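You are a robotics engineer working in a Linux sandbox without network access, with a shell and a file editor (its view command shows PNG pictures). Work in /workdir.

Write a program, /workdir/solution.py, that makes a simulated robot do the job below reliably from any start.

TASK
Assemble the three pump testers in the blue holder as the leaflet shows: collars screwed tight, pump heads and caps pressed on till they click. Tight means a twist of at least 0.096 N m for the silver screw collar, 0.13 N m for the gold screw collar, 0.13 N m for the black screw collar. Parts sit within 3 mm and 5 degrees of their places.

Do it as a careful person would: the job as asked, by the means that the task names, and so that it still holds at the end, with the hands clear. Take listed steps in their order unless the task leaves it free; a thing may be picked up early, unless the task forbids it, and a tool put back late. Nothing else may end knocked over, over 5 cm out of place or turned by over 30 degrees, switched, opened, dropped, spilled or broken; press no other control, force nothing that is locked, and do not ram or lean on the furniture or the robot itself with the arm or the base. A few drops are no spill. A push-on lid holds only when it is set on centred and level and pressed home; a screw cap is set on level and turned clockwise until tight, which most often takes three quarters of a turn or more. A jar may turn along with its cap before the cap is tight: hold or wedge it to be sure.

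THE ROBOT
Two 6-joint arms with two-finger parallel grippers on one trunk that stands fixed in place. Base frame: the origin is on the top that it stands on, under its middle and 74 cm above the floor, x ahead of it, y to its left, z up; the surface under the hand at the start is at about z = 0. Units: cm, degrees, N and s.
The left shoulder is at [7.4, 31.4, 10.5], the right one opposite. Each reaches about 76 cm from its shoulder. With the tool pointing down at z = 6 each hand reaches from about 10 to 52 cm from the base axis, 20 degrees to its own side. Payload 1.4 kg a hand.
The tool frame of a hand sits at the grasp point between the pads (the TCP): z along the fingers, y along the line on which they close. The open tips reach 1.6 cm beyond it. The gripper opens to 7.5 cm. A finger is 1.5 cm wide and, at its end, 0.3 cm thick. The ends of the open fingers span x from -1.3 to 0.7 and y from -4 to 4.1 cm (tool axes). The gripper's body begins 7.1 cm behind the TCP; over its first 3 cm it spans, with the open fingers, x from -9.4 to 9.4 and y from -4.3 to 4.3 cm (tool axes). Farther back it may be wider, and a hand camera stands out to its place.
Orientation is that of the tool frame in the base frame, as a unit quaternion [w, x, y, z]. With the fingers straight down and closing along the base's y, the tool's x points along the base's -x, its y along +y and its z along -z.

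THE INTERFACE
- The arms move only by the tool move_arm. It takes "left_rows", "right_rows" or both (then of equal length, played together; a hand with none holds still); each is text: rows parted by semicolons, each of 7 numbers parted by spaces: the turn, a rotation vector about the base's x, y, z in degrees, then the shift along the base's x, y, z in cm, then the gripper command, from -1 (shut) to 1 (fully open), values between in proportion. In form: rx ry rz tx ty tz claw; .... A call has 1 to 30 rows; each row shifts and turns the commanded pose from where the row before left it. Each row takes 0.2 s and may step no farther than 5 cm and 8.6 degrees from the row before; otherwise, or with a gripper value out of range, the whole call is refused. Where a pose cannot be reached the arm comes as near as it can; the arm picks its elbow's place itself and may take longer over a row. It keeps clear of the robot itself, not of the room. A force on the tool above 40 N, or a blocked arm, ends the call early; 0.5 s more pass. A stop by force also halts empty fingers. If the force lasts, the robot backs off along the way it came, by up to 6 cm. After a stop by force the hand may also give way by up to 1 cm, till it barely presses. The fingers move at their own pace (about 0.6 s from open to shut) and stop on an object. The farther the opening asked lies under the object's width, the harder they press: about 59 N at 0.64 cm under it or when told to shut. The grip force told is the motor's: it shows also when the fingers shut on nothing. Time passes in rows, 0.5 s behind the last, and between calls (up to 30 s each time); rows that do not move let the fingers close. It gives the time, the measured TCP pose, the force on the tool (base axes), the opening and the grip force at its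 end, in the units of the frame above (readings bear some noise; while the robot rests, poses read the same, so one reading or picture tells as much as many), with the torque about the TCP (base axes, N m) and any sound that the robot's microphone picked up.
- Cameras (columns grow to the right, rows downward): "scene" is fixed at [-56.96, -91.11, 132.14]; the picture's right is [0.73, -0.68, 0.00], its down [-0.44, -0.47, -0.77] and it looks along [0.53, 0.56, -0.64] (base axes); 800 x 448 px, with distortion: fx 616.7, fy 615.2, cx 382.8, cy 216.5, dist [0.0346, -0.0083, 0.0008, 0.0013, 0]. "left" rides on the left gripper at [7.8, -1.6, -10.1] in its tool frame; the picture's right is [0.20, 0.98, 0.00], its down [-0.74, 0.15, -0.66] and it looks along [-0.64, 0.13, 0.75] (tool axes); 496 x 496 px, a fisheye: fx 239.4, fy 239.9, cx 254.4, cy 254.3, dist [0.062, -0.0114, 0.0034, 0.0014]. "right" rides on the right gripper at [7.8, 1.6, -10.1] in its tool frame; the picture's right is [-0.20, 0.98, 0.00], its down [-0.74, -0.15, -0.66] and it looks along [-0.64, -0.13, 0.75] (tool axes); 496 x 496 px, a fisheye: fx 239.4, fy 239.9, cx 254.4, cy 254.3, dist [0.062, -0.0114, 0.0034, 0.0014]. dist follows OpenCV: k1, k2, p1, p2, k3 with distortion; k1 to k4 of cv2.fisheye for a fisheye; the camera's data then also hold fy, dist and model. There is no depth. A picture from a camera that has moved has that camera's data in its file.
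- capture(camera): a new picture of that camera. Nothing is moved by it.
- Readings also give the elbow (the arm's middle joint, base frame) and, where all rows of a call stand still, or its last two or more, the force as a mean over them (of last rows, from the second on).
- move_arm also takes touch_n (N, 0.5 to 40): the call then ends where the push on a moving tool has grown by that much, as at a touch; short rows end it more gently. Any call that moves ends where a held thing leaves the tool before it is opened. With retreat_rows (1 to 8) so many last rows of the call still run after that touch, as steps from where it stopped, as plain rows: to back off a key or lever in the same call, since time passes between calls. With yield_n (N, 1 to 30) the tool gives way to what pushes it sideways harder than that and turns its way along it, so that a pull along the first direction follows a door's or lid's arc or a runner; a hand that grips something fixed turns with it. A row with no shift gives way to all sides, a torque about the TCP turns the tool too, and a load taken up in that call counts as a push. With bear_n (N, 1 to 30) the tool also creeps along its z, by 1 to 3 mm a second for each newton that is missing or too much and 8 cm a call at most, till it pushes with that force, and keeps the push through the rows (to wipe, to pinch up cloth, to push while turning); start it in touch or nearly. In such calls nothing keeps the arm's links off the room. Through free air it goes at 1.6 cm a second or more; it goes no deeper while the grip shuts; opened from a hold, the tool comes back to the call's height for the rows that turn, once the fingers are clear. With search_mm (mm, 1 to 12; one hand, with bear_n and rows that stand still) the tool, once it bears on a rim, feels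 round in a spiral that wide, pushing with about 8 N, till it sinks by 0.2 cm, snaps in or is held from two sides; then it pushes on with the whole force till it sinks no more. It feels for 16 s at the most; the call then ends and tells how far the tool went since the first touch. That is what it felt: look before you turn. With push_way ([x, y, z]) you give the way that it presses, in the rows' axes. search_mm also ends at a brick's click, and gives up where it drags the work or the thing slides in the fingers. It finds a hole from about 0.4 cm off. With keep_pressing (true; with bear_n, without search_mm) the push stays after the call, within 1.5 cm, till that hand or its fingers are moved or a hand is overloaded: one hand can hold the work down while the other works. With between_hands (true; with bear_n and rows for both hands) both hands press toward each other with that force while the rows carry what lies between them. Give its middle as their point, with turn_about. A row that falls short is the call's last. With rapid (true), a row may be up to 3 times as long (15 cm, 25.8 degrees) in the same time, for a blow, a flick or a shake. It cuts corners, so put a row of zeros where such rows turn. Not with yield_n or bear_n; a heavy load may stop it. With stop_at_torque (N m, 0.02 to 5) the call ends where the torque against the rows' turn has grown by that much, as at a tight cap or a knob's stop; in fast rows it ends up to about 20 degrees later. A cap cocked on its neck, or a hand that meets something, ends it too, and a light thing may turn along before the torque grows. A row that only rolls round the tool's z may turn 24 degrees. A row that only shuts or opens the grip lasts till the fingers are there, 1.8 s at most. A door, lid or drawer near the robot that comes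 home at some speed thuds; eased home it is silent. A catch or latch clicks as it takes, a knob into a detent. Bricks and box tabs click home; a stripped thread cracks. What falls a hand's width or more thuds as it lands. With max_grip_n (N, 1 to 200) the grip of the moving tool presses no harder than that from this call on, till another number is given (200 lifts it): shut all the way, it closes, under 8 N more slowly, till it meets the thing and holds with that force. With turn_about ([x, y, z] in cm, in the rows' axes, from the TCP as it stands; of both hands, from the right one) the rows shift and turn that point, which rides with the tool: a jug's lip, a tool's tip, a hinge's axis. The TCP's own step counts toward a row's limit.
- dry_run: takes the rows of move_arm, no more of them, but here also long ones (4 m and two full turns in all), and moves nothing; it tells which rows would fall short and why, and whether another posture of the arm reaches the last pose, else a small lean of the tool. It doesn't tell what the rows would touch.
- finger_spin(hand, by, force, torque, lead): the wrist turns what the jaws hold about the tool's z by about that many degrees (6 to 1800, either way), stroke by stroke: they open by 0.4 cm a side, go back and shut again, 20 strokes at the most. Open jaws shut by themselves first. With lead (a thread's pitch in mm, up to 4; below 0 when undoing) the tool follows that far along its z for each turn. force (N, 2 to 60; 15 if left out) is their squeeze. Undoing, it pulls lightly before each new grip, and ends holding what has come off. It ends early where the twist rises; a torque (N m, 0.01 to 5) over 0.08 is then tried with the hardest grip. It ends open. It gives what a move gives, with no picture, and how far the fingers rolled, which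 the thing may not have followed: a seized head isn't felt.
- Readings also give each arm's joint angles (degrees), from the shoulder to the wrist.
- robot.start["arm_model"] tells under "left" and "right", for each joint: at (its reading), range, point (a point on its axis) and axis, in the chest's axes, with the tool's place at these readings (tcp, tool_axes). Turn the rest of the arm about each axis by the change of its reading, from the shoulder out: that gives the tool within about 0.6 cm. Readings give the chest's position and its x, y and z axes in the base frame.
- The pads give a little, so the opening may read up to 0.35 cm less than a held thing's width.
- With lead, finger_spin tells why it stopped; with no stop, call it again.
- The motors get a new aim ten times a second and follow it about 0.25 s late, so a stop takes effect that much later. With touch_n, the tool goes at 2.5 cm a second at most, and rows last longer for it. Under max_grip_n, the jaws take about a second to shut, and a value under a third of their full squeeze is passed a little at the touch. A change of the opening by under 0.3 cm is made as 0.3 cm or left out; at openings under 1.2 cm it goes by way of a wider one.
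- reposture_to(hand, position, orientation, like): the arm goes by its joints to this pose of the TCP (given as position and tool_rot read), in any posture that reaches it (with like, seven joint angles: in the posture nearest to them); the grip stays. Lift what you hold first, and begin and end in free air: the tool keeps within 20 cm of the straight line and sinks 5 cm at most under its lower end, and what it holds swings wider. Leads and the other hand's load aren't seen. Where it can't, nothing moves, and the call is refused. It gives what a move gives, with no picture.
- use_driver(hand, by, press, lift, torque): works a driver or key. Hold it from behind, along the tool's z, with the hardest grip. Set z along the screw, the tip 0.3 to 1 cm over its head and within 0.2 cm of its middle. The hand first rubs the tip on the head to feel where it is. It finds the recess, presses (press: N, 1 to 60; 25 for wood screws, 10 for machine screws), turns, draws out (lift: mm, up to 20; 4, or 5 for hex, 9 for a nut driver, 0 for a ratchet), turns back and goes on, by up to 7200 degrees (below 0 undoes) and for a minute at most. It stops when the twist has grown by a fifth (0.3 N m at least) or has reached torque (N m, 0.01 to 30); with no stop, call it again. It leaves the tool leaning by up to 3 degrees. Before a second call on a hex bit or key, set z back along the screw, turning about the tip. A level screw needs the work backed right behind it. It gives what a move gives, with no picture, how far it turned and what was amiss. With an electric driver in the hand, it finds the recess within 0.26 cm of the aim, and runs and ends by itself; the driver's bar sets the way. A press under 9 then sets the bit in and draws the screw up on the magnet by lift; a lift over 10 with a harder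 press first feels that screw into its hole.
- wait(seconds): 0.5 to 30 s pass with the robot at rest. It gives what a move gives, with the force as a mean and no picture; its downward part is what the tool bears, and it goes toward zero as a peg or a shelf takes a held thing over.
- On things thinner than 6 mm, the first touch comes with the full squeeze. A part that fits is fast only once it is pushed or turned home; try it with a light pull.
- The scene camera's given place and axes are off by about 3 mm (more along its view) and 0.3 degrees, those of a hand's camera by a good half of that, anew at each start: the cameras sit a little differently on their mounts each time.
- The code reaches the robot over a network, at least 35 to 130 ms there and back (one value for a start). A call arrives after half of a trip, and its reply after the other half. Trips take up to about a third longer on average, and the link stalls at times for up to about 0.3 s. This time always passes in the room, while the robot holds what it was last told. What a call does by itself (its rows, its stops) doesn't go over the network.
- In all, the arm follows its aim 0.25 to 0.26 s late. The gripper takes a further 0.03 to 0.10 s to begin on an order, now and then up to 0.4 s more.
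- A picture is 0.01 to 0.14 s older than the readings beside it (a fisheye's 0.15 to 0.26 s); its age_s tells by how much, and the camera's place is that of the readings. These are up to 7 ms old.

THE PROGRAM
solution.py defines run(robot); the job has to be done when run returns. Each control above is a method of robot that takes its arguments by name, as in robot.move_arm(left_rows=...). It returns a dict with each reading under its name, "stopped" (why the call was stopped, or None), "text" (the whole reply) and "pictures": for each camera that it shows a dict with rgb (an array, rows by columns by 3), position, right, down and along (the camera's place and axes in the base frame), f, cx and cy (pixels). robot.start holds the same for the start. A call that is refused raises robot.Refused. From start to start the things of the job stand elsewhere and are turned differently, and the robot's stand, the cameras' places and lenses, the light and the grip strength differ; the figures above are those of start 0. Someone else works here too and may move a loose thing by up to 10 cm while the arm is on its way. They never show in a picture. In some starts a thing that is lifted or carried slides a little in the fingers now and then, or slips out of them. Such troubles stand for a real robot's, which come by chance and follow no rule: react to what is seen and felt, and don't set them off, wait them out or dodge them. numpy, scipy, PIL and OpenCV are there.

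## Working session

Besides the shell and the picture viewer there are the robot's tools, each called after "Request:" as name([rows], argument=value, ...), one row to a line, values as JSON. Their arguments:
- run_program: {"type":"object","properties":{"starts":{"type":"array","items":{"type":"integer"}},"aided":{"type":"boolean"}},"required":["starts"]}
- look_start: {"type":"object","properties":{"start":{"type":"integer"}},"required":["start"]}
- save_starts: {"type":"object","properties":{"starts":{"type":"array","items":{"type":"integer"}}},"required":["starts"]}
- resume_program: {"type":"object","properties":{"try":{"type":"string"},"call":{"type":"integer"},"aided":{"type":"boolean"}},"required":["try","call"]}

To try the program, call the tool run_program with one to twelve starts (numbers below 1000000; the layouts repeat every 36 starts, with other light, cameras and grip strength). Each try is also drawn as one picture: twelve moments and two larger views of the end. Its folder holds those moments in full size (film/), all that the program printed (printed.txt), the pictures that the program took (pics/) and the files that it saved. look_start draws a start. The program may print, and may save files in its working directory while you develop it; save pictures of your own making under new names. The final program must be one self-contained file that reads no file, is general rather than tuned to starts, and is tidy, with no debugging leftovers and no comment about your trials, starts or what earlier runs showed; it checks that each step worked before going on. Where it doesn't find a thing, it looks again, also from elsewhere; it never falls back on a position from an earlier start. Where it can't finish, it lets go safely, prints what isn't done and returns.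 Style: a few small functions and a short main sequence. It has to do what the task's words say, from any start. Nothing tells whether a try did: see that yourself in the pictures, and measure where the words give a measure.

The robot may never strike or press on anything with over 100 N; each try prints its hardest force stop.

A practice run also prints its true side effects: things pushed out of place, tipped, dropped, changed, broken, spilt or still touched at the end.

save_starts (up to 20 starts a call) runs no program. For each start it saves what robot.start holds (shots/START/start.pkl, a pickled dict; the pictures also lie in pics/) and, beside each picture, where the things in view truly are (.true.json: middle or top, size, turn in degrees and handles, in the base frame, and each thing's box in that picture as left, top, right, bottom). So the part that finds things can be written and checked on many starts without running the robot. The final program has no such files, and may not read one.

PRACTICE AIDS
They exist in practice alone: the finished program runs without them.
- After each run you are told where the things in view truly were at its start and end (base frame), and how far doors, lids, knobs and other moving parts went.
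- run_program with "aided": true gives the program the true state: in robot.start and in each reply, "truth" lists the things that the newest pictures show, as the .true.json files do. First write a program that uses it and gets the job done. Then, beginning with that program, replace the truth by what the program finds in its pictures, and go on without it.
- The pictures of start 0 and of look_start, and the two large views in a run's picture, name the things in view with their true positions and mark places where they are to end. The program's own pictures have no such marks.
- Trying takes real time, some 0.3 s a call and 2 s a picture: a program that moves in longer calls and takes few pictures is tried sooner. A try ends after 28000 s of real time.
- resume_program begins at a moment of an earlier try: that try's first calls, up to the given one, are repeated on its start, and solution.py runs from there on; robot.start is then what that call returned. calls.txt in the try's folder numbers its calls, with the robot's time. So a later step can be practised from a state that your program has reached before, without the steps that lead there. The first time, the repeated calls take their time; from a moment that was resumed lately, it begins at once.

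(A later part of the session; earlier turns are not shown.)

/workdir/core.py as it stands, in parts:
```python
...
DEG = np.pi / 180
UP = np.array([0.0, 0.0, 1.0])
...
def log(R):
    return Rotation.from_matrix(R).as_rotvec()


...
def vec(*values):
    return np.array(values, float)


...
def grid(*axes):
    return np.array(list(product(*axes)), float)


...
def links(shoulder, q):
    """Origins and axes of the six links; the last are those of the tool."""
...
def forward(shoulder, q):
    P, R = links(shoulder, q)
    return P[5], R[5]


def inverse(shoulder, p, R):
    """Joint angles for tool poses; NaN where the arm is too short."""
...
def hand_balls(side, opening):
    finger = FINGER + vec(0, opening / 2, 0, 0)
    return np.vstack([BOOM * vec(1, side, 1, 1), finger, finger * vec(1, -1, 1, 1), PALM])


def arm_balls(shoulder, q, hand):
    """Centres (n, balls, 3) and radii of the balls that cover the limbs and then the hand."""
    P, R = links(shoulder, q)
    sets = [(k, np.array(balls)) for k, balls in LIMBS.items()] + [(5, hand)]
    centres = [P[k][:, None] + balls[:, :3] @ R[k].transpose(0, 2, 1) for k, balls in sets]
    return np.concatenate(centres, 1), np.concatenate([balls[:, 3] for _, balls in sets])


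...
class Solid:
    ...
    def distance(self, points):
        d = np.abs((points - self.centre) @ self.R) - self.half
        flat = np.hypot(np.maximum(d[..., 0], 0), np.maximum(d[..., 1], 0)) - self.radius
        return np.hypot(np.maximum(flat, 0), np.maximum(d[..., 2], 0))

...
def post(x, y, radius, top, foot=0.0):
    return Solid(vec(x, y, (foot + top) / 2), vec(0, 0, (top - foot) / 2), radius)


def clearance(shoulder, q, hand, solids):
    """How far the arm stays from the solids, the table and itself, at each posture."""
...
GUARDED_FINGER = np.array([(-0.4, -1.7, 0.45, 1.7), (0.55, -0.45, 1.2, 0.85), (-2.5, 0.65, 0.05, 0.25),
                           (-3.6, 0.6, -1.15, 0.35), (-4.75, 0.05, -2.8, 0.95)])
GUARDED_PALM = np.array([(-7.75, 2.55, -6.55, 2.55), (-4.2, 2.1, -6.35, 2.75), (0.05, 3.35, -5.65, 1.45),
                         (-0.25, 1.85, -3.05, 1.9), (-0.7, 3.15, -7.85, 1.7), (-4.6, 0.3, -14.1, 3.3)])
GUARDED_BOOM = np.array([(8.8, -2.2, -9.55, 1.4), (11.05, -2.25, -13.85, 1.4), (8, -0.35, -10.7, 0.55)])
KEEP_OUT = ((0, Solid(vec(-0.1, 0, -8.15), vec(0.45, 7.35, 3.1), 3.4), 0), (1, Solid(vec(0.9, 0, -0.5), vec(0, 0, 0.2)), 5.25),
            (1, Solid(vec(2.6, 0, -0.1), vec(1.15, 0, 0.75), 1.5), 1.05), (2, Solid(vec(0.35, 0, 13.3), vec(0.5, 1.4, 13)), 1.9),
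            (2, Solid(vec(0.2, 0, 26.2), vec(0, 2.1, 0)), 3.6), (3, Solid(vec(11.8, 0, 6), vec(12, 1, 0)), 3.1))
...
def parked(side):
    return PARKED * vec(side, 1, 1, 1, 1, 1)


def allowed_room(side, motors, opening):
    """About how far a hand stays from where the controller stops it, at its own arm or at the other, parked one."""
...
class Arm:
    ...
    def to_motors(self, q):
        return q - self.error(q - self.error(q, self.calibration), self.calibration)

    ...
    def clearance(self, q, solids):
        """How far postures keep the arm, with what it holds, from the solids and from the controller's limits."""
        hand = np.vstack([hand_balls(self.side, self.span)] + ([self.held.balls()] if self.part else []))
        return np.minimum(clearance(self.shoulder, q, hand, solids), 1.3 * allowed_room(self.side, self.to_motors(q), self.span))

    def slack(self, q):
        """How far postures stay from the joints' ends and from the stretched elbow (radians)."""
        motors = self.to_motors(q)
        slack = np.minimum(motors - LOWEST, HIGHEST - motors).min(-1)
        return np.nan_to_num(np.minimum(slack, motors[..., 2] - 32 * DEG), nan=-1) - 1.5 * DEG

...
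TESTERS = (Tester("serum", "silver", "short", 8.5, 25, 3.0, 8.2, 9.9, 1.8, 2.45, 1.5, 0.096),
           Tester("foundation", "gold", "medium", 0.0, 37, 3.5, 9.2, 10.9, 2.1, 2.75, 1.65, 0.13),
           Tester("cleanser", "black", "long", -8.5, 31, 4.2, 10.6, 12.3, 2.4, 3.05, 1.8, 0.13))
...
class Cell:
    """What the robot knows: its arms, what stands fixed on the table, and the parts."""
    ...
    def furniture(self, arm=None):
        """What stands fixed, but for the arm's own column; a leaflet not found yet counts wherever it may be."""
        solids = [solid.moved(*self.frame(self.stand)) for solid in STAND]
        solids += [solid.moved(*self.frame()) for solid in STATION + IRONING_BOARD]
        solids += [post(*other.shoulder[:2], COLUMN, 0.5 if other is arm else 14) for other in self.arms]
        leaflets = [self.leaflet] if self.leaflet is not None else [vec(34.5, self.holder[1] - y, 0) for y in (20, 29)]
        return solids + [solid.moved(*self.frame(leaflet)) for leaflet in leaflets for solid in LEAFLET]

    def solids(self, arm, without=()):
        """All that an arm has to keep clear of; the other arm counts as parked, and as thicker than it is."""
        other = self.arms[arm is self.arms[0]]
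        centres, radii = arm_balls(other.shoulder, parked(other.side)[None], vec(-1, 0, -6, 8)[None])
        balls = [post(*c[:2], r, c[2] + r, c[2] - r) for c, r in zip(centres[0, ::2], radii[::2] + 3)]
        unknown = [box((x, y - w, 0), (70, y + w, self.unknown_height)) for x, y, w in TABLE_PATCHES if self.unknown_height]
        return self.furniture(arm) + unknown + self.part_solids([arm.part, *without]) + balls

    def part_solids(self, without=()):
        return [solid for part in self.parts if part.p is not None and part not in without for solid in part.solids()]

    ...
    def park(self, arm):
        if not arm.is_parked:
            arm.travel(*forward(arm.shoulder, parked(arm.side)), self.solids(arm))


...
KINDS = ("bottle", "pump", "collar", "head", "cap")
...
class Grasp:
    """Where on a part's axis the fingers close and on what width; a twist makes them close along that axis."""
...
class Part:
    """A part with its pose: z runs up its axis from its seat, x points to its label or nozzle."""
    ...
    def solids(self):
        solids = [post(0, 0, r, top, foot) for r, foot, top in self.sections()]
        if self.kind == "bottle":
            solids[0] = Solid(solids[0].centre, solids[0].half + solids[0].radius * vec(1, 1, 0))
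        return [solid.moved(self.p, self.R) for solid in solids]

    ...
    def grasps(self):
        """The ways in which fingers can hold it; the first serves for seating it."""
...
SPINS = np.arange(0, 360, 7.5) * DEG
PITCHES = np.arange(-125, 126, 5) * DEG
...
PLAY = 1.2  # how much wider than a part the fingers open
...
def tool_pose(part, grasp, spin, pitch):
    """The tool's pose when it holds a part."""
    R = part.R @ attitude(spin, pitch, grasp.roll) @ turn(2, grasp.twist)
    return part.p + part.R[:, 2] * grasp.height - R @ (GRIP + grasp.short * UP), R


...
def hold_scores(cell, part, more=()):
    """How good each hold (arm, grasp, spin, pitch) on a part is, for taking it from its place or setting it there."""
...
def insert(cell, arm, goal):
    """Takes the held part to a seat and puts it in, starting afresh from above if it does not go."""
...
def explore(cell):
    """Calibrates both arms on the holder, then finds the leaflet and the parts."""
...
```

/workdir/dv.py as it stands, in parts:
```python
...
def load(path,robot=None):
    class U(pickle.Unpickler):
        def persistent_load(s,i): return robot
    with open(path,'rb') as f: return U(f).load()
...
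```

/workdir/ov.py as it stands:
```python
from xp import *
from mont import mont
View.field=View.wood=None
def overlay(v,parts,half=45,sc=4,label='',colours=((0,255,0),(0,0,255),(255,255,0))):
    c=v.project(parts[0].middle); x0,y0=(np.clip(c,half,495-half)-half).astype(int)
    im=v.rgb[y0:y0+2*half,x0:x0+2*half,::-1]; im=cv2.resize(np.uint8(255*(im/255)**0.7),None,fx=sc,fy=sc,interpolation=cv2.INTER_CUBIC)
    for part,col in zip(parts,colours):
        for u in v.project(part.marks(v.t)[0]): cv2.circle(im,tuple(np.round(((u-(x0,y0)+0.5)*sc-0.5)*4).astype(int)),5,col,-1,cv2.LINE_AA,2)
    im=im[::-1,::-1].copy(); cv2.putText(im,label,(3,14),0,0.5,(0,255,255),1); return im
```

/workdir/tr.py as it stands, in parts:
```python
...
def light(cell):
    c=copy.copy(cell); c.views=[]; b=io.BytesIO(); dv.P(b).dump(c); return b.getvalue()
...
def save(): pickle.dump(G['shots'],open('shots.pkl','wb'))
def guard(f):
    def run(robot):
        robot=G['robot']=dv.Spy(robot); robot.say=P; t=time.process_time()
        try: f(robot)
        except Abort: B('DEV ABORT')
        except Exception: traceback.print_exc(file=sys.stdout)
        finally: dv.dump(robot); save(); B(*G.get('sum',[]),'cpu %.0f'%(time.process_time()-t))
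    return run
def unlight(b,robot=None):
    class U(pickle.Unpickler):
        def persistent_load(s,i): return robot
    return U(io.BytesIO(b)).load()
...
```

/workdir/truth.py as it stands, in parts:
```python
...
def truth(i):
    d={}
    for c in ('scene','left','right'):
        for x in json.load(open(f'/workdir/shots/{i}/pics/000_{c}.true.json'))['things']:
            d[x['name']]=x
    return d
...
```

```bash
cd /workdir; for s in 26 62 98 134 170 1034; do ls -d runs/*_start$s 2>/dev/null; done; for d in runs/*_start{26,62,98,134,170}; do [ -f $d/trace.txt ] && { echo $d; grep -E "PICK serum head|Trying|Stopping" $d/trace.txt | cut -c1-220; }; done; cat db.py; cat dv.py | head -70; cat truth.py | head -40
```

```text
runs/034_start26
runs/027_start62
runs/030_start62
runs/031_start62
runs/032_start62
runs/033_start62
runs/035_start62
runs/037_start62
runs/038_start98
runs/039_start98
runs/040_start98
runs/041_start134
runs/045_start170
runs/049_start1034
runs/027_start62
[261 491] Trying again: the serum bottle does not go in.
[456 867] Trying again: the foundation bottle does not go in.
[915 1704] Trying again: the foundation pump has tilted in the fingers.
[935 1738] Trying again: the foundation pump has tilted in the fingers.
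[1490 2685] Trying again: the foundation head does not click.
runs/030_start62
[574 998] Trying again: the fingers are held up on their way to the serum collar.
[767 1308] PICK serum head left at [10.5 24.1  0.8] grasp 0 pitch -25 spin 0 score 0.09  T-B [ 0.14 -0.3   0.  ] tilt 0/0
[1040 1860] Trying again: the serum cap does not click.
[1045 1865] Trying again: the left arm was stopped on its way: None.
[1050 1871] Trying again: the serum cap slipped out of the fingers.
[1135 2014] Stopping: the serum cap is not to be found.
runs/031_start62
[874 1523] Trying again: the cleanser head does not go in.
[932 1611] Trying again: the cleanser head does not click.
[945 1638] Trying again: the fingers are held up on their way to the cleanser head.
[957 1666] Trying again: the fingers are held up on their way to the cleanser head.
[966 1689] Trying again: the cleanser head is gone.
[1003 1746] Trying again: the cleanser head is not where it was.
[1096 1921] Trying again: the cleanser head does not click.
runs/032_start62
[779 1342] Trying again: no way to take hold of the serum head.
[780 1360] Trying again: no way to take hold of the serum head.
[781 1377] Trying again: no way to take hold of the serum head.
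[782 1393] Trying again: no way to take hold of the serum head.
[783 1410] Trying again: no way to take hold of the serum head.
[784 1427] Trying again: no way to take hold of the serum head.
[785 1444] Trying again: no way to take hold of the serum head.
runs/033_start62
[884 1553] PICK serum head right at [10.5  24.35  0.8 ] grasp 2 pitch 50 spin 135 score 0.12 RELAY [31.4  -6.45  0.8 ] T-B [ 0.16 -0.55  0.  ] tilt 0/0
[890 1597] Trying again: the fingers are held up on their way to the serum head.
[892 1602] PICK serum head left at [10.08 24.14  0.8 ] grasp 0 pitch -25 spin 0 score 0.15  T-B [ 0.58 -0.35  0.  ] tilt 0/0
[894 1642] Trying again: the left arm was stopped on its way: None.
[896 1646] PICK serum head left at [10.08 24.14  0.8 ] grasp 0 pitch -25 spin 0 score 0.09  T-B [ 0.58 -0.35  0.  ] tilt 0/0
[897 1677] Trying again: the left arm was stopped on its way: None.
[899 1682] PICK serum head left at [10.08 24.14  0.8 ] grasp 0 pitch -25 spin 0 score 0.06  T-B [ 0.58 -0.35  0.  ] tilt 0/0
[900 1713] Trying again: the left arm was stopped on its way: None.
[920 1780] PICK serum head right at [10.08 24.14  0.8 ] grasp 1 pitch -40 spin 322 score 0.09 RELAY [28.55 -8.72  0.8 ] T-B [ 0.58 -0.35  0.  ] tilt 0/0
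[924 1822] Trying again: the serum head is not where it was.
[945 1862] PICK serum head right at [10.75 23.85  0.8 ] grasp 2 pitch 45 spin 105 score 0.13 RELAY [16.57 11.    0.8 ] T-B [-0.09 -0.05  0.  ] tilt 0/0
[947 1903] Trying again: the right arm was stopped on its way: None.
[949 1908] PICK serum head left at [10.75 23.85  0.8 ] grasp 2 pitch -20 spin 22 score 0.11 RELAY [ 31.38 -10.21   0.8 ] T-B [-0.09 -0.05  0.  ] tilt 0/0
[951 1948] Trying again: the left arm was stopped on its way: None.
runs/035_start62
runs/037_start62
[518 830] Trying again: the fingers do not hold the cleanser collar.
[529 848] Trying again: the fingers do not hold the cleanser collar.
[1489 1583] PICK serum head right at [10.5  23.92  0.8 ] grasp 2 pitch 5 spin 7 score 0.05 RELAY [22.64 -8.69  0.8 ] T-B [ 0.17 -0.05  0.  ] tilt 0/0
[1489 1583] Trying again: no free way for the right arm.
[1718 1583] PICK serum head right at [10.5  23.92  0.8 ] grasp 2 pitch 5 spin 7 score 0.03 RELAY [ 16.81 -11.4    0.8 ] T-B [ 0.17 -0.05  0.  ] tilt 0/0
[1718 1583] Trying again: no free way for the right arm.
[1951 1583] PICK serum head right at [10.5  23.92  0.8 ] grasp 2 pitch 5 spin 7 score 0.02 RELAY [33.43 -5.76  0.8 ] T-B [ 0.17 -0.05  0.  ] tilt 0/0
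[1951 1583] Trying again: no free way for the right arm.
[2177 1583] PICK serum head right at [10.5  23.92  0.8 ] grasp 1 pitch 40 spin 165 score 0.02 RELAY [18.06  5.52  0.8 ] T-B [ 0.17 -0.05  0.  ] tilt 0/0
[2190 2047] Trying again: the fingers are held up on their way to the serum head.
[2273 2061] Stopping: there is no way to take hold of the serum head.
runs/038_start98
[746 1166] Trying again: the fingers are held up on their way to the serum collar.
[1440 1502] Stopping: there is no way to take hold of the serum head.
runs/039_start98
runs/040_start98
runs/041_start134
[1231 1377] PICK serum head left at [10.5  24.42  0.8 ] grasp 1 pitch -30 spin 0 score 0.06 RELAY [21.75 -3.6   0.8 ] T-B [ 0.21 -0.55  0.  ] tilt 0/0
[1267 1573] PICK serum head left at [21.66 -3.67  0.8 ] grasp 0 pitch 15 spin 0 score 0.99  T-B [ 0.25 -0.15  0.  ] tilt 0/0
[1645 2177] Trying again: the serum cap does not click.
runs/045_start170
[140 206] Trying again: the serum bottle slipped out of the fingers.
[275 421] Trying again: the foundation bottle slipped out of the fingers.
[314 477] Trying again: the foundation bottle is not where it was.
[360 540] Trying again: the cleanser bottle slipped out of the fingers.
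"""load the recorded shots of a traced run"""
import pickle,cv2,glob
from ov import *
import tr as _tr
import importlib,core
def load(run,callers=None):
    out=[]
    files=sorted((f for f in glob.glob(f'runs/{run}/pics/*.png') if '/000_' not in f),key=lambda f:int(f.split('/')[-1].split('_')[0]))
    S=pickle.load(open(f'runs/{run}/shots.pkl','rb')); files=files[len(files)-len(S):]
    for s,f in zip(S,files):
        assert f.endswith(s['arm']+'.png'); f=[f]
        if callers and s['caller'] not in callers: continue
        s['cell']=cell=_tr.unlight(s['cell']); v=View.__new__(View); v.__dict__.update(s['view']); del v.n
        v.arm=cell.arms[s['arm']=='right']; s['file']=f[0]; s['v']=v; s['run']=run
        s['p']=cell.parts[s['part']] if s['part'] is not None else None
        out.append(s)
    return out
def pix(s):
    v=s['v']; v.rgb=cv2.imread(s['file'])[...,::-1].astype(np.float32); v.field=v.wood=None; return v
def tpos(s,part=None):
    x=s['truth'].get(aid.name(part or s['p'])); return np.array(x['centre'])-s['off'],x
"""dev helpers: spy on the robot, checkpoints"""
import pickle, io, time, os, numpy as np
class Spy:
    def __init__(s, robot):
        s.robot=robot; s.start=robot.start; s.Refused=robot.Refused; s.n=0; s.log=[]; s.truth={}; s.clock=0; s.say=print
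        s.note(robot.start)
    def note(s,r):
        t=r.get('truth')
        if t:
            for x in (t['things'] if isinstance(t,dict) else t): s.truth[x['name']]=dict(x,n=s.n)
        if 'clock' in r: s.clock=r['clock']
    def __getattr__(s,name):
        if name.startswith('__'): raise AttributeError(name)
        f=getattr(s.robot,name)
        def call(**k):
            r=f(**k); s.n+=1; s.note(r)
            s.log.append(dict(n=s.n,name=name,args=k,r={a:b for a,b in r.items() if a!='pictures'}))
            if name=='dry_run': 'every row' in r['text'] or s.say('  dry',r['text'][:110])
            elif name!='capture':
                odd=[l for l in r['text'].split('\n') if l.strip() and not l.startswith(('left_','right_','chest','clock')) and 'joints allow' not in l and not l.startswith('stops so far')]
                if odd or r['stopped']: s.say('  !!','|'.join(odd),'| stopped:',r['stopped'])
            return r
        return call
class P(pickle.Pickler):
    def persistent_id(s,o): return 'robot' if isinstance(o,Spy) else None
    def reducer_override(s,o):
        if isinstance(o,np.ndarray) and o.dtype==np.float32 and o.ndim==3 and o.shape[2]==3 and o.shape[0]>400:
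            import cv2
            return unpng,(cv2.imencode('.png',o.astype(np.uint8))[1].tobytes(),)
        return NotImplemented
def unpng(b):
    import cv2
    return cv2.imdecode(np.frombuffer(b,np.uint8),1).astype(np.float32)
def save(obj,path):
    with open(path,'wb') as f: P(f).dump(obj)
def load(path,robot=None):
    class U(pickle.Unpickler):
        def persistent_load(s,i): return robot
    with open(path,'rb') as f: return U(f).load()
def checkpoint(cell,name,**extra):
    r=cell.robot
    save(dict(cell=cell,n=r.n,truth=r.truth,**extra),f'ck_{name}.pkl')
    print(f'CHECKPOINT {name} call {r.n} clock {r.clock}',flush=True)
def restore(path,robot):
    d=load(path,robot); robot.n=d['n']; robot.truth=d['truth']; return d
def dump(robot): pickle.dump(robot.log,open('log.pkl','wb'))
import json,pickle
def truth(i):
    d={}
    for c in ('scene','left','right'):
        for x in json.load(open(f'/workdir/shots/{i}/pics/000_{c}.true.json'))['things']:
            d[x['name']]=x
    return d
def start(i): return pickle.load(open(f'/workdir/shots/{i}/start.pkl','rb'))
```

```bash
cd /workdir; cat > solution.py <<'EOF'
import sys;sys.path.insert(0,'/workdir')
import core,tr,dv
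from core import *
def go(robot):
    cell=Cell(robot); cell.parts=[Part(k,t) for k in KINDS for t in TESTERS]
    explore(cell)
    for a in cell.arms: cell.park(a)
    dv.save(dict(cell=tr.light(cell),n=robot.n,truth=robot.truth,off=tr.off()),'ck_explored.pkl')
    print('n',robot.n)
run=tr.guard(go)
EOF
awk '{print $4}' runs/049_start1034/calls.txt | uniq -c | awk '$1>20' ; grep -n capture runs/049_start1034/calls.txt | tail -12
```

```text
     90 move_arm
    108 move_arm
    111 move_arm
     22 move_arm
    432 dry_run
    608 dry_run
833:833 1278.2 s capture
865:865 1315.9 s capture
871:871 1326.6 s capture
879:879 1339.2 s capture
1338:1338 1543.4 s capture
1342:1342 1546.7 s capture
1346:1346 1549.6 s capture
1350:1350 1553.7 s capture
1354:1354 1557.1 s capture
1358:1358 1560.8 s capture
1362:1362 1567.9 s capture
1366:1366 1573.5 s capture
```

Request:
run_program(starts=[1034], aided=true)

```text
start 1034: the program ran to its end; ended at 176 s after 130 calls; force stops 0; side effects: none; picture: runs/050_start1034/film.png
truly, at the start (base frame, cm): serum tester bottle middle [23.3, -3.5, 4.1], turned -11.0 degrees; short dip tube pump middle [38.0, 43.0, 8.5], turned -90.0 degrees; foundation tester bottle middle [12.6, -8.6, 4.6], turned 76.0 degrees; medium dip tube pump middle [38.0, 55.0, 8.0], turned -90.0 degrees; cleanser tester bottle middle [36.5, -4.7, 5.3], turned -144.0 degrees; long dip tube pump middle [38.0, 49.0, 7.3], turned -90.0 degrees; silver screw collar middle [34.7, -15.7, 0.9], turned -122.0 degrees; silver pump head middle [11.4, 23.7, 0.8], turned 169.0 degrees; silver rimmed cap middle [19.5, 30.7, 1.4], turned -161.0 degrees; gold screw collar middle [15.7, 11.4, 0.9], turned 78.0 degrees; gold pump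 head middle [15.3, 46.4, 0.8], turned 96.0 degrees; gold rimmed cap middle [20.3, 20.6, 1.6], turned 40.0 degrees; black screw collar middle [17.7, -18.1, 0.9], turned -41.0 degrees; black pump head middle [23.0, 40.8, 0.8], turned -46.0 degrees; black rimmed cap middle [27.8, -20.2, 1.8], turned 173.0 degrees; tester leaflet middle [51.7, -2.8, 13.3], turned -90.0 degrees
truly, at the end (base frame, cm): serum tester bottle middle [23.3, -3.5, 4.1], turned -11.0 degrees; short dip tube pump middle [38.0, 43.0, 8.5], turned -90.0 degrees; foundation tester bottle middle [12.6, -8.6, 4.6], turned 76.0 degrees; medium dip tube pump middle [38.0, 55.0, 8.0], turned -90.0 degrees; cleanser tester bottle middle [36.5, -4.7, 5.3], turned -144.0 degrees; long dip tube pump middle [38.0, 49.0, 7.3], turned -90.0 degrees; silver screw collar middle [34.7, -15.7, 0.9], turned -122.0 degrees; silver pump head middle [11.4, 23.7, 0.8], turned 169.0 degrees; silver rimmed cap middle [19.5, 30.7, 1.4], turned -161.0 degrees; gold screw collar middle [15.7, 11.4, 0.9], turned 78.0 degrees; gold pump head middle [15.3, 46.4, 0.8], turned 96.0 degrees; gold rimmed cap middle [20.3, 20.6, 1.6], turned 40.0 degrees; black pump head middle [23.0, 40.8, 0.8], turned -46.0 degrees; black rimmed cap middle [27.8, -20.2, 1.8], turned 173.0 degrees; carton leaflet middle [50.8, 41.0, 13.3], turned 90.0 degrees
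[130 176] n 130
[130 176] cpu 37
```

```bash
cd /workdir; cut -c1-200 runs/050_start1034/trace.txt | tail -22; cat > a1.py <<'EOF'
import pickle,numpy as np
L=pickle.load(open('runs/050_start1034/log.pkl','rb'))
last=None
for e in L:
    t=e['r'].get('truth')
    if t:
        for x in (t['things'] if isinstance(t,dict) else t):
            if x['name']=='carton leaflet':
                c=tuple(x['centre'])
                if c!=last: print(e['n'],c,x.get('turn'),x.get('tilt')); last=c
EOF
python a1.py; python - <<'EOF'
import sys; sys.path.insert(0,'/workdir')
from truth import *
import os
for s in (26,62,98,134):
    if os.path.exists(f'/workdir/shots/{s}'):
        T=truth(s); print(s,T.get('carton leaflet',{}).get('centre'),T.get('silver pump head',{}).get('centre'))
EOF
```

```text
[128 144]   orient serum cap 12.4
[128 144]   orient foundation cap 26.3
[128 144]   orient cleanser cap 18.5
[128 144] holder [30.89 18.13  0.  ] off [ 0.71 -0.13  0.  ] leaflet [41.69 -2.87  0.  ] 0
[128 144]    serum bottle [22.75 -3.37  4.1 ] T-B [-0.16  0.    0.  ] tilt 0/0 6.6
[128 144]    foundation bottle [12.25 -8.62  4.6 ] T-B [-0.36  0.15  0.  ] tilt 0/0 2.8
[128 144]    cleanser bottle [36.   -4.62  5.3 ] T-B [-0.21  0.05  0.  ] tilt 0/0 6.9
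[128 144]    serum pump [37.22 43.15  8.45] T-B [ 0.07 -0.02  0.05] tilt 0/0 0.0
[128 144]    foundation pump [37.19 55.15  7.95] T-B [ 0.1  -0.02  0.05] tilt 0/0 0.0
[128 144]    cleanser pump [37.2  49.15  7.25] T-B [ 0.09 -0.02  0.05] tilt 0/0 0.0
[128 144]    serum collar [ 34.   -15.62   0.9 ] T-B [-0.01  0.05  0.  ] tilt 0/0 0.0
[128 144]    foundation collar [15.   11.63  0.9 ] T-B [-0.01 -0.1   0.  ] tilt 0/0 0.0
[128 144]    cleanser collar [ 17.25 -18.12   0.9 ] T-B [-0.26  0.15  0.  ] tilt 0/0 0.0
[128 144]    serum head [10.5  24.13  0.8 ] T-B [ 0.19 -0.3   0.  ] tilt 0/0 0.0
[128 144]    foundation head [14.5  46.88  0.8 ] T-B [ 0.09 -0.35  0.  ] tilt 0/0 0.0
[128 144]    cleanser head [22.25 40.88  0.8 ] T-B [0.04 0.05 0.  ] tilt 0/0 0.0
[128 144]    serum cap [18.75 30.88  1.45] T-B [ 0.04 -0.05 -0.05] tilt 90/90 12.4
[128 144]    foundation cap [19.75 20.63  1.59] T-B [-0.16  0.1   0.01] tilt 90/90 26.3
[128 144]    cleanser cap [ 27.25 -20.12   1.75] T-B [-0.16  0.05  0.05] tilt 90/90 18.5
[130 176]    travel right [ 17.37 -47.5   22.1 ] miss [ 0.06 -0.1  -0.01] q [-54.9  -42.19 119.49  56.68  89.8    1.5 ]
[130 176] n 130
[130 176] cpu 37
5 (50.8, 41.0, 13.3) None 0
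26 None [11.4, 23.7, 0.8]
```

```bash
cd /workdir; cat > a1.py <<'EOF'
import pickle,numpy as np,glob
for d in sorted(glob.glob('runs/04[15]_start*'))+['runs/034_start26','runs/037_start62']:
    try: L=pickle.load(open(d+'/log.pkl','rb'))
    except Exception as e: continue
    last=None; out=[]
    for e in L:
        t=e['r'].get('truth')
        if t:
            for x in (t['things'] if isinstance(t,dict) else t):
                if x['name']=='carton leaflet':
                    c=tuple(x['centre'])
                    if c!=last: out.append((e['n'],c)); last=c
    print(d,int(d.split('start')[1])%36,out[:4])
EOF
python a1.py; cat > a2.py <<'EOF'
import db,dv,tr,core
from core import *
d=dv.load('runs/050_start1034/ck_explored.pkl'); cell=tr.unlight(d['cell'])
np.set_printoptions(precision=2,suppress=True,linewidth=200)
print(cell.stand,[a.shoulder for a in cell.arms],[a.calibration[:6]/DEG for a in cell.arms])
head=[p for p in cell.parts if str(p)=='serum head'][0]
for lee in (0.25,0.85):
  cell.leeway=lee
  S=hold_scores(cell,head)
  for a in (0,1):
    arm=cell.arms[a]
    idx=np.argsort(-S[a].ravel())[:6]
    print('lee',lee,arm.name,(S[a]>0).sum())
    for i in idx:
        g,s,p=np.unravel_index(i,S[a].shape); gr=head.grasps()[g]
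        pp,R=tool_pose(head,gr,SPINS[s],PITCHES[p]); q=inverse(arm.shoulder,pp+vec(0,2,4)[:,None]*UP,R)
        print('  ',g,SPINS[s]/DEG,PITCHES[p]/DEG,'%.2f'%S[a,g,s,p],'allowed',allowed_room(arm.side,arm.to_motors(q),gr.width+PLAY),'clear',clearance(arm.shoulder,q,hand_balls(arm.side,gr.width+PLAY),cell.solids(arm,[head])),'slack',arm.slack(q)/DEG, 'read-true',forward(arm.nominal,arm.to_motors(q[0]))[0]-pp)
EOF
python a2.py
```

```text
runs/041_start103 31 [(2, (50.6, 41.0, 13.3))]
runs/041_start107 35 [(1, (45.6, 36.0, 13.3))]
runs/041_start108 0 [(10, (50.6, 41.0, 13.3))]
runs/041_start109 1 [(1, (50.6, 41.0, 13.3))]
runs/041_start110 2 [(2, (50.6, 41.0, 13.3))]
runs/041_start112 4 [(1, (50.6, 41.0, 13.3))]
runs/041_start113 5 [(1, (50.6, 1.0, 13.3))]
runs/041_start114 6 [(5, (45.6, 36.0, 13.3))]
runs/041_start115 7 [(6, (50.6, 1.0, 13.3))]
runs/041_start116 8 [(6, (50.6, 21.0, 13.3))]
runs/041_start129 21 [(1, (50.6, 31.0, 13.3))]
runs/041_start134 26 [(5, (50.8, 41.0, 13.3))]
runs/045_start162 18 [(2, (50.6, 41.0, 13.3))]
runs/045_start163 19 [(2, (50.6, 36.0, 13.3))]
runs/045_start164 20 [(2, (50.6, 31.0, 13.3))]
runs/045_start165 21 [(1, (50.6, 31.0, 13.3))]
runs/045_start166 22 [(10, (50.6, 31.0, 13.3))]
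runs/045_start167 23 [(1, (50.6, 11.0, 13.3))]
runs/045_start168 24 [(1, (50.6, 21.0, 13.3))]
runs/045_start169 25 [(2, (50.6, 41.0, 13.3))]
runs/045_start170 26 [(5, (51.6, 41.2, 13.3))]
runs/045_start171 27 [(5, (50.6, 31.0, 13.3))]
runs/045_start172 28 [(6, (50.6, 31.0, 13.3))]
runs/045_start173 29 [(6, (50.6, 11.0, 13.3))]
runs/037_start62 26 [(2, (50.9, 41.0, 13.3))]
[-0.6  0.   0. ] [array([ 7.04, 29.78, 10.57]), array([  4.96, -29.78,  11.12])] [array([-0.66,  0.41,  0.25,  3.93, -1.83,  2.14]), array([ 0.55,  0.11,  0.36, -1.41,  1.14, -0.64])]
lee 0.25 left 47
   1 0.0 -25.0 0.22 allowed [ 0.01 -0.04 -0.09] clear [0.37 0.5  0.5 ] slack [20.34 19.7  13.97] read-true [ 0.56 -1.01 -0.58]
   0 0.0 -25.0 0.18 allowed [-0.16 -0.21 -0.26] clear [0.2 0.4 0.4] slack [19.79 20.12 14.34] read-true [ 0.56 -1.02 -0.58]
   1 352.5 -20.0 0.18 allowed [-0.1  -0.15 -0.2 ] clear [0.58 0.58 0.58] slack [19.55 20.08 14.43] read-true [ 0.45 -1.2  -0.45]
   1 352.5 -25.0 0.18 allowed [-0.1  -0.15 -0.2 ] clear [0.35 0.59 0.59] slack [21.4  19.71 14.03] read-true [ 0.43 -1.14 -0.6 ]
   1 0.0 -20.0 0.18 allowed [ 0.   -0.06 -0.2 ] clear [0.47 0.47 0.47] slack [18.6  19.92 14.24] read-true [ 0.57 -1.08 -0.42]
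   1 7.499999999999999 -25.0 0.17 allowed [ 0.02 -0.03 -0.21] clear [0.39 0.39 0.39] slack [19.17 19.64 13.85] read-true [ 0.67 -0.87 -0.55]
lee 0.25 right 0
   0 0.0 -125.00000000000001 0.00 allowed [nan nan nan] clear [nan nan nan] slack [-58.8 -58.8 -58.8] read-true [nan nan nan]
   0 0.0 -119.99999999999999 0.00 allowed [nan nan nan] clear [nan nan nan] slack [-58.8 -58.8 -58.8] read-true [nan nan nan]
   0 0.0 -115.0 0.00 allowed [nan nan nan] clear [nan nan nan] slack [-58.8 -58.8 -58.8] read-true [nan nan nan]
   0 0.0 -110.0 0.00 allowed [nan nan nan] clear [nan nan nan] slack [-58.8 -58.8 -58.8] read-true [nan nan nan]
   0 0.0 -105.0 0.00 allowed [nan nan nan] clear [nan nan nan] slack [-58.8 -58.8 -58.8] read-true [nan nan nan]
   0 0.0 -100.0 0.00 allowed [nan nan nan] clear [nan nan nan] slack [-58.8 -58.8 -58.8] read-true [nan nan nan]
lee 0.85 left 175
   0 0.0 -25.0 0.53 allowed [-0.16 -0.21 -0.26] clear [0.2 0.4 0.4] slack [19.79 20.12 14.34] read-true [ 0.56 -1.02 -0.58]
   1 0.0 -25.0 0.52 allowed [ 0.01 -0.04 -0.09] clear [0.37 0.5  0.5 ] slack [20.34 19.7  13.97] read-true [ 0.56 -1.01 -0.58]
   0 0.0 -20.0 0.51 allowed [-0.14 -0.19 -0.32] clear [0.39 0.39 0.39] slack [18.09 20.34 14.63] read-true [ 0.57 -1.09 -0.42]
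   0 352.5 -20.0 0.51 allowed [-0.23 -0.28 -0.33] clear [0.49 0.49 0.49] slack [19.03 20.51 14.82] read-true [ 0.45 -1.21 -0.45]
   0 352.5 -14.999999999999998 0.50 allowed [-0.22 -0.27 -0.35] clear [0.49 0.49 0.49] slack [17.32 20.68 15.1 ] read-true [ 0.44 -1.28 -0.29]
   0 7.499999999999999 -25.0 0.50 allowed [-0.15 -0.19 -0.34] clear [0.3 0.3 0.3] slack [18.63 20.05 14.22] read-true [ 0.68 -0.88 -0.55]
lee 0.85 right 0
   0 0.0 -125.00000000000001 0.00 allowed [nan nan nan] clear [nan nan nan] slack [-58.8 -58.8 -58.8] read-true [nan nan nan]
   0 0.0 -119.99999999999999 0.00 allowed [nan nan nan] clear [nan nan nan] slack [-58.8 -58.8 -58.8] read-true [nan nan nan]
   0 0.0 -115.0 0.00 allowed [nan nan nan] clear [nan nan nan] slack [-58.8 -58.8 -58.8] read-true [nan nan nan]
   0 0.0 -110.0 0.00 allowed [nan nan nan] clear [nan nan nan] slack [-58.8 -58.8 -58.8] read-true [nan nan nan]
   0 0.0 -105.0 0.00 allowed [nan nan nan] clear [nan nan nan] slack [-58.8 -58.8 -58.8] read-true [nan nan nan]
   0 0.0 -100.0 0.00 allowed [nan nan nan] clear [nan nan nan] slack [-58.8 -58.8 -58.8] read-true [nan nan nan]
```

```bash
cd /workdir; cat > a2.py <<'EOF'
import db,dv,tr,core
from core import *
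d=dv.load('runs/050_start1034/ck_explored.pkl'); cell=tr.unlight(d['cell'])
np.set_printoptions(precision=2,suppress=True,linewidth=200)
head=[p for p in cell.parts if str(p)=='serum head'][0]
def detail(side,motors,opening):
    half = np.vstack([GUARDED_FINGER + vec(0, opening / 2, 0, 0), GUARDED_PALM])
    hand = np.vstack([half, half * vec(1, -1, 1, 1), GUARDED_BOOM * vec(1, side, 1, 1)])
    p, R = forward(np.zeros(3), motors)
    centres, room = p[:, None] + hand[:, :3] @ R.transpose(0, 2, 1), []
    for points, posture, rows in (centres, motors, KEEP_OUT[:-1]), (centres + vec(0, 60 * side, 0), parked(-side)[None], KEEP_OUT):
        P, R = links(np.zeros(3), posture)
        local = [points] + [(points - P[k][:, None]) @ R[k] for k in range(3)]
        room += [(solid.distance(local[link]) - hand[:, 3])[0] - skin for link, solid, skin in rows]
    room=np.array(room); o=np.argsort(room.ravel())[:3]
    return [(tuple(map(int,np.unravel_index(i,room.shape))),round(float(room.flat[i]),2)) for i in o]
def solids(arm,infl):
    other=cell.arms[arm is cell.arms[0]]
    centres, radii = arm_balls(other.shoulder, parked(other.side)[None], vec(-1, 0, -6, 8)[None])
    r2=radii[::2]+3; r2[0]=radii[0]+infl
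    balls = [post(*c[:2], r, c[2] + r, c[2] - r) for c, r in zip(centres[0, ::2], r2)]
    return cell.furniture(arm)+balls
for arm in cell.arms:
  for roll in (0,-13,13,-25,25,-35,35):
    spin,pitch=grid(np.arange(0,360,5)*DEG,np.arange(-70,71,2.5)*DEG).T
    gr=Grasp(1.1 if not roll else 1.45,1.5,roll=roll*DEG)
    p,R=tool_pose(head,gr,spin,pitch)
    ok=np.min([arm.slack(inverse(arm.shoulder,p+z*UP,R)) for z in (0,4)],0)>0
    p,R,spin,pitch=p[ok],R[ok],spin[ok],pitch[ok]
    al=np.min([allowed_room(arm.side,arm.to_motors(inverse(arm.shoulder,p+z*UP,R)),2.7) for z in (0,2,4)],0)
    cl=np.min([clearance(arm.shoulder,inverse(arm.shoulder,p+z*UP,R),hand_balls(arm.side,2.7),solids(arm,0)) for z in (0,2,4)],0)
    i=np.argmax(np.minimum(al,cl))
    print(arm.name,roll,'spin %.0f pitch %.0f allowed %.2f clear %.2f'%(spin[i]/DEG,pitch[i]/DEG,al[i],cl[i]),[detail(arm.side,arm.to_motors(inverse(arm.shoulder,p[i:i+1]+z*UP,R[i:i+1])),2.7) for z in (0,4)],inverse(arm.shoulder,p[i],R[i])/DEG)
EOF
python a2.py
```

```text
left 0 spin 0 pitch -22 allowed -0.24 clear 0.40 [[((0, 1), -0.15), ((0, 12), -0.01), ((0, 11), 0.17)], [((0, 1), -0.24), ((0, 12), -0.11), ((2, 7), -0.1)]] [-21.66 -10.97 148.38  63.65  98.12 -20.14]
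left -13 spin 210 pitch 30 allowed -1.02 clear -0.17 [[((1, 17), -1.02), ((0, 0), -0.94), ((2, 17), -0.7)], [((0, 0), -0.88), ((2, 18), -0.8), ((2, 19), -0.65)]] [-34.06 -23.25 149.73  78.55 111.37 117.24]
left 13 spin 30 pitch -32 allowed -0.39 clear 0.31 [[((0, 1), -0.3), ((0, 11), 0.16), ((1, 7), 0.32)], [((0, 1), -0.39), ((1, 7), -0.38), ((2, 7), -0.25)]] [ -5.3    0.03 146.93  66.74  98.96 -36.39]
left -25 spin 225 pitch 35 allowed -0.76 clear 0.02 [[((0, 0), -0.7), ((0, 14), -0.35), ((0, 12), -0.32)], [((0, 0), -0.76), ((2, 18), -0.56), ((0, 12), -0.41)]] [-25.16  -9.68 146.58  78.13 114.96 109.84]
left 25 spin 50 pitch -25 allowed -0.35 clear 0.10 [[((0, 1), -0.26), ((0, 11), 0.08), ((1, 7), 0.11)], [((0, 1), -0.35), ((1, 7), -0.21), ((1, 8), -0.19)]] [ -2.74  -3.09 148.19  69.22  95.99 -56.51]
left -35 spin 285 pitch 12 allowed -0.67 clear -0.56 [[((1, 22), -0.58), ((0, 12), -0.57), ((0, 0), -0.27)], [((0, 12), -0.67), ((0, 0), -0.34), ((1, 18), -0.21)]] [-14.26 -13.58 149.2   69.96 117.55  63.16]
left 35 spin 70 pitch -5 allowed -0.40 clear -0.36 [[((0, 1), -0.31), ((0, 11), -0.09), ((1, 6), 0.06)], [((0, 1), -0.4), ((2, 6), -0.4), ((0, 11), -0.18)]] [-13.21  -5.75 147.03  74.02  91.09 -84.44]
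right 0 spin 335 pitch -40 allowed 0.27 clear 0.34 [[((5, 12), 0.29), ((5, 0), 0.76), ((5, 11), 1.07)], [((5, 12), 0.31), ((5, 0), 0.75), ((5, 11), 1.05)]] [68.5  64.89 46.24 65.93 50.09 94.57]
right -13 spin 325 pitch -40 allowed 0.24 clear 0.40 [[((5, 12), 0.26), ((5, 0), 0.69), ((5, 11), 1.09)], [((5, 12), 0.56), ((5, 0), 0.76), ((5, 11), 1.11)]] [ 68.3   66.41  43.08  72.03  48.3  107.47]
right 13 spin 345 pitch -40 allowed 0.37 clear 0.40 [[((5, 12), 0.39), ((5, 0), 0.85), ((5, 1), 0.88)], [((5, 12), 0.45), ((5, 0), 0.88), ((5, 1), 1.06)]] [68.27 63.41 49.08 60.2  48.81 81.28]
right -25 spin 185 pitch 32 allowed 0.05 clear -0.08 [[((5, 13), 0.05), ((5, 14), 0.1), ((5, 0), 0.16)], [((5, 11), 0.28), ((5, 0), 0.36), ((5, 12), 1.3)]] [  75.9    49.96   62.65   55.5    51.37 -112.31]
right 25 spin 355 pitch -38 allowed 0.50 clear 0.14 [[((5, 12), 0.51), ((5, 1), 0.7), ((5, 0), 0.92)], [((5, 12), 0.51), ((5, 0), 0.94), ((5, 1), 0.99)]] [68.15 62.36 51.65 54.63 47.17 69.01]
right -35 spin 195 pitch 10 allowed -0.44 clear -0.50 [[((5, 15), -0.44), ((5, 14), -0.35), ((5, 13), -0.25)], [((5, 0), 0.09), ((5, 11), 0.13), ((5, 2), 0.53)]] [  80.92   35.61   91.24   24.27   67.11 -111.27]
right 35 spin 40 pitch 0 allowed 0.11 clear -0.24 [[((5, 1), 0.12), ((5, 11), 0.57), ((5, 0), 0.92)], [((5, 1), 0.33), ((5, 11), 0.74), ((5, 0), 0.95)]] [72.6  55.58 55.74 48.01 61.1  37.98]
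```

View /workdir/runs/050_start1034/film.png

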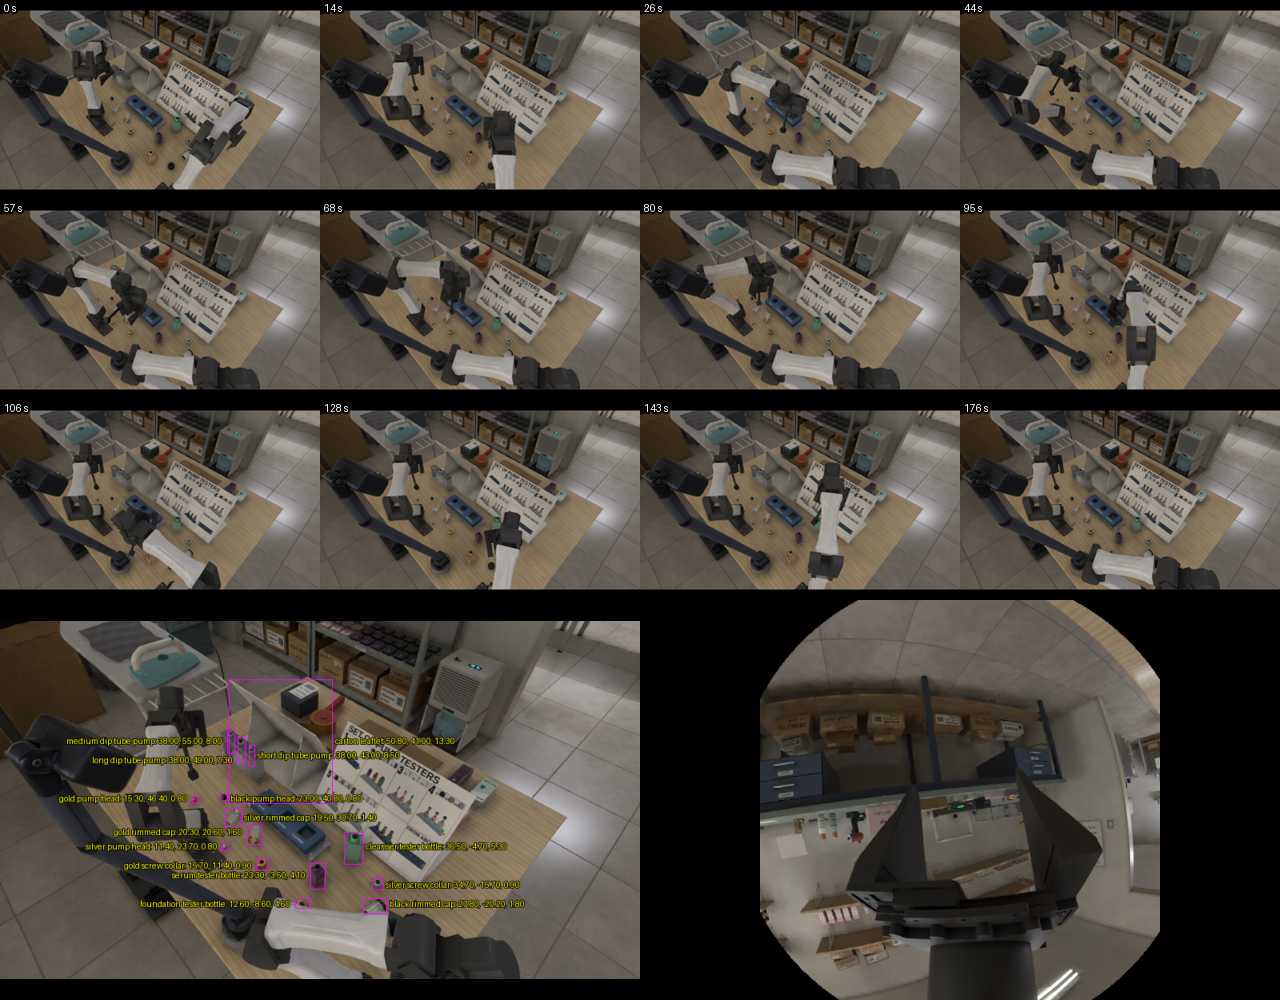

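```bash
cd /workdir; cat > a3.py <<'EOF'
import db,dv,tr,core,glob,sys
from core import *
np.set_printoptions(precision=2,suppress=True,linewidth=200)
def solids(cell,arm,infl,head):
    other=cell.arms[arm is cell.arms[0]]
    centres, radii = arm_balls(other.shoulder, parked(other.side)[None], vec(-1, 0, -6, 8)[None])
    r2=radii[::2]+3; r2[0]=radii[0]+infl
    balls = [post(*c[:2], r, c[2] + r, c[2] - r) for c, r in zip(centres[0, ::2], r2)]
    return cell.furniture(arm)+balls+cell.part_solids([head])
for f in ['runs/050_start1034/ck_explored.pkl']+[sorted(glob.glob(f'runs/{r}/ck_*.pkl'),key=lambda s:int(s.split('_')[-1][:-4]))[0] for r in ('041_start134','045_start170','040_start98','037_start62','034_start26')]:
  d=dv.load(f); cell=tr.unlight(d['cell']); head=[p for p in cell.parts if str(p)=='serum head'][0]
  print(f,head.middle,[a.shoulder for a in cell.arms])
  for arm in cell.arms:
    out=[]
    for name,h,roll,short,aside in (('plain',1.1,0,0,0),('short',.9,0,.4,0),('edge',1.1,0,0,.4),('edge+s',1.0,0,.3,.4),('-edge',1.1,0,0,-.4),('roll',1.45,13,0,0)):
        spin,pitch=grid(SPINS,PITCHES).T
        gr=Grasp(h,1.5,roll=roll*DEG,short=short)
        p,R=tool_pose(head,gr,spin,pitch); p=p-aside*R[...,0]
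        ok=(np.min([arm.slack(inverse(arm.shoulder,p+z*UP,R)) for z in (0,4)],0)>0)&(R[:,2,2]<0)
        p,R,spin,pitch=p[ok],R[ok],spin[ok],pitch[ok]
        al=np.min([allowed_room(arm.side,arm.to_motors(inverse(arm.shoulder,p+z*UP,R)),2.7) for z in (0,2,4)],0)
        cl=np.min([clearance(arm.shoulder,inverse(arm.shoulder,p+z*UP,R),hand_balls(arm.side,2.7),solids(cell,arm,0,head)) for z in (0,2,4)],0)
        i=np.argmax(np.minimum(al,cl+0.2))
        out.append(f'{name} ({spin[i]/DEG:.0f},{pitch[i]/DEG:.0f}) {al[i]:.2f}/{cl[i]:.2f}')
    print('  ',arm.name,' | '.join(out))
EOF
python a3.py
```

```text
Traceback (most recent call last):
  File "/workdir/a3.py", line 10, in <module>
    for f in ['runs/050_start1034/ck_explored.pkl']+[sorted(glob.glob(f'runs/{r}/ck_*.pkl'),key=lambda s:int(s.split('_')[-1][:-4]))[0] for r in ('041_start134','045_start170','040_start98','037_start62','034_start26')]:
                                                     ~~~~~~~~~~~~~~~~~~~~~~~~~~~~~~~~~~~~~~~~~~~~~~~~~~~~~~~~~~~~~~~~~~~~~~~~~~~~~~~^^^
IndexError: list index out of range
```

```bash
cd /workdir; for r in 041_start134 045_start170 040_start98 039_start98 038_start98 037_start62 035_start62 034_start26 033_start62; do echo $r $(ls runs/$r | grep -c ck_) $(ls runs/$r | grep -v ck_ | tr '\n' ' '); done; df -h /workdir | tail -1; du -sh runs
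```

```text
041_start134 19 calls.txt film film.png log.pkl pics printed.txt shots.pkl solution.py trace.txt
045_start170 10 calls.txt film film.png log.pkl pics printed.txt shots.pkl solution.py trace.txt
040_start98 0 calls.txt dry.pkl film film.png log.pkl pics printed.txt shots.pkl solution.py trace.txt
039_start98 0 calls.txt film film.png log.pkl pics printed.txt shots.pkl solution.py trace.txt
038_start98 12 calls.txt film film.png log.pkl pics printed.txt shots.pkl solution.py trace.txt
037_start62 17 calls.txt film film.png log.pkl pics printed.txt shots.pkl solution.py trace.txt
035_start62 0 calls.txt film film.png log.pkl pics printed.txt shots.pkl solution.py trace.txt
034_start26 0 calls.txt exp.pkl film film.png pics printed.txt solution.py
033_start62 19 calls.txt film film.png log.pkl pics printed.txt shots.pkl solution.py trace.txt
/dev/vda        252G   11G   71G  13% /
8.3G	runs
```

```bash
cd /workdir; sed -i "s/'040_start98','037_start62','034_start26'/'038_start98','037_start62'/" a3.py; python a3.py
```

```text
runs/050_start1034/ck_explored.pkl [10.5  24.13  0.8 ] [array([ 7.04, 29.78, 10.57]), array([  4.96, -29.78,  11.12])]
   left plain (0,-25) -0.26/0.20 | short (0,-25) -0.09/0.37 | edge (0,-25) 0.12/0.05 | edge+s (0,-25) 0.24/0.23 | -edge (0,-25) -0.63/0.19 | roll (30,-35) -0.41/-0.46
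   right plain (150,45) -0.25/-0.16 | short (142,45) -0.19/0.22 | edge (128,50) -0.25/-0.14 | edge+s (150,50) -0.11/-0.24 | -edge (142,45) -0.19/-0.27 | roll (135,50) 0.10/0.40
runs/041_start134/ck_127.pkl [10.5  24.42  0.8 ] [array([ 7.09, 29.87, 10.61]), array([  4.91, -29.87,  11.22])]
   left plain (0,-25) -0.35/0.20 | short (0,-25) -0.18/0.30 | edge (0,-25) 0.02/0.04 | edge+s (0,-25) 0.15/0.22 | -edge (0,-25) -0.73/-0.01 | roll (22,-25) -0.51/0.13
   right plain (150,45) -0.25/-0.25 | short (150,45) -0.09/-0.39 | edge (128,50) -0.25/-0.20 | edge+s (150,50) -0.16/-0.22 | -edge (150,45) -0.09/-0.39 | roll (135,50) 0.06/0.40
runs/045_start170/ck_127.pkl [10.5  24.15  0.8 ] [array([ 7.07, 29.81, 10.54]), array([  4.93, -29.81,  11.29])]
   left plain (0,-25) -0.28/0.23 | short (0,-25) -0.11/0.40 | edge (0,-25) 0.09/0.05 | edge+s (0,-25) 0.22/0.19 | -edge (15,-35) -0.64/-0.35 | roll (30,-35) -0.39/-0.46
   right plain (150,45) -0.23/-0.16 | short (142,45) -0.14/0.20 | edge (128,50) -0.25/-0.14 | edge+s (150,50) -0.05/-0.23 | -edge (142,45) -0.15/-0.27 | roll (135,50) 0.15/0.40
runs/038_start98/ck_127.pkl [10.5  24.17  0.8 ] [array([ 7.11, 29.87, 10.69]), array([  4.9 , -29.87,  11.11])]Traceback (most recent call last):
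  File "/workdir/a3.py", line 22, in <module>
    cl=np.min([clearance(arm.shoulder,inverse(arm.shoulder,p+z*UP,R),hand_balls(arm.side,2.7),solids(cell,arm,0,head)) for z in (0,2,4)],0)
                                                                                              ~~~~~~^^^^^^^^^^^^^^^^^
  File "/workdir/a3.py", line 9, in solids
    return cell.furniture(arm)+balls+cell.part_solids([head])
           ~~~~~~~~~~~~~~^^^^^
  File "/workdir/core.py", line 723, in furniture
    solids = [solid.moved(*self.frame(self.stand)) for solid in STAND]
                                      ^^^^^^^^^^
AttributeError: 'Cell' object has no attribute 'stand'
```

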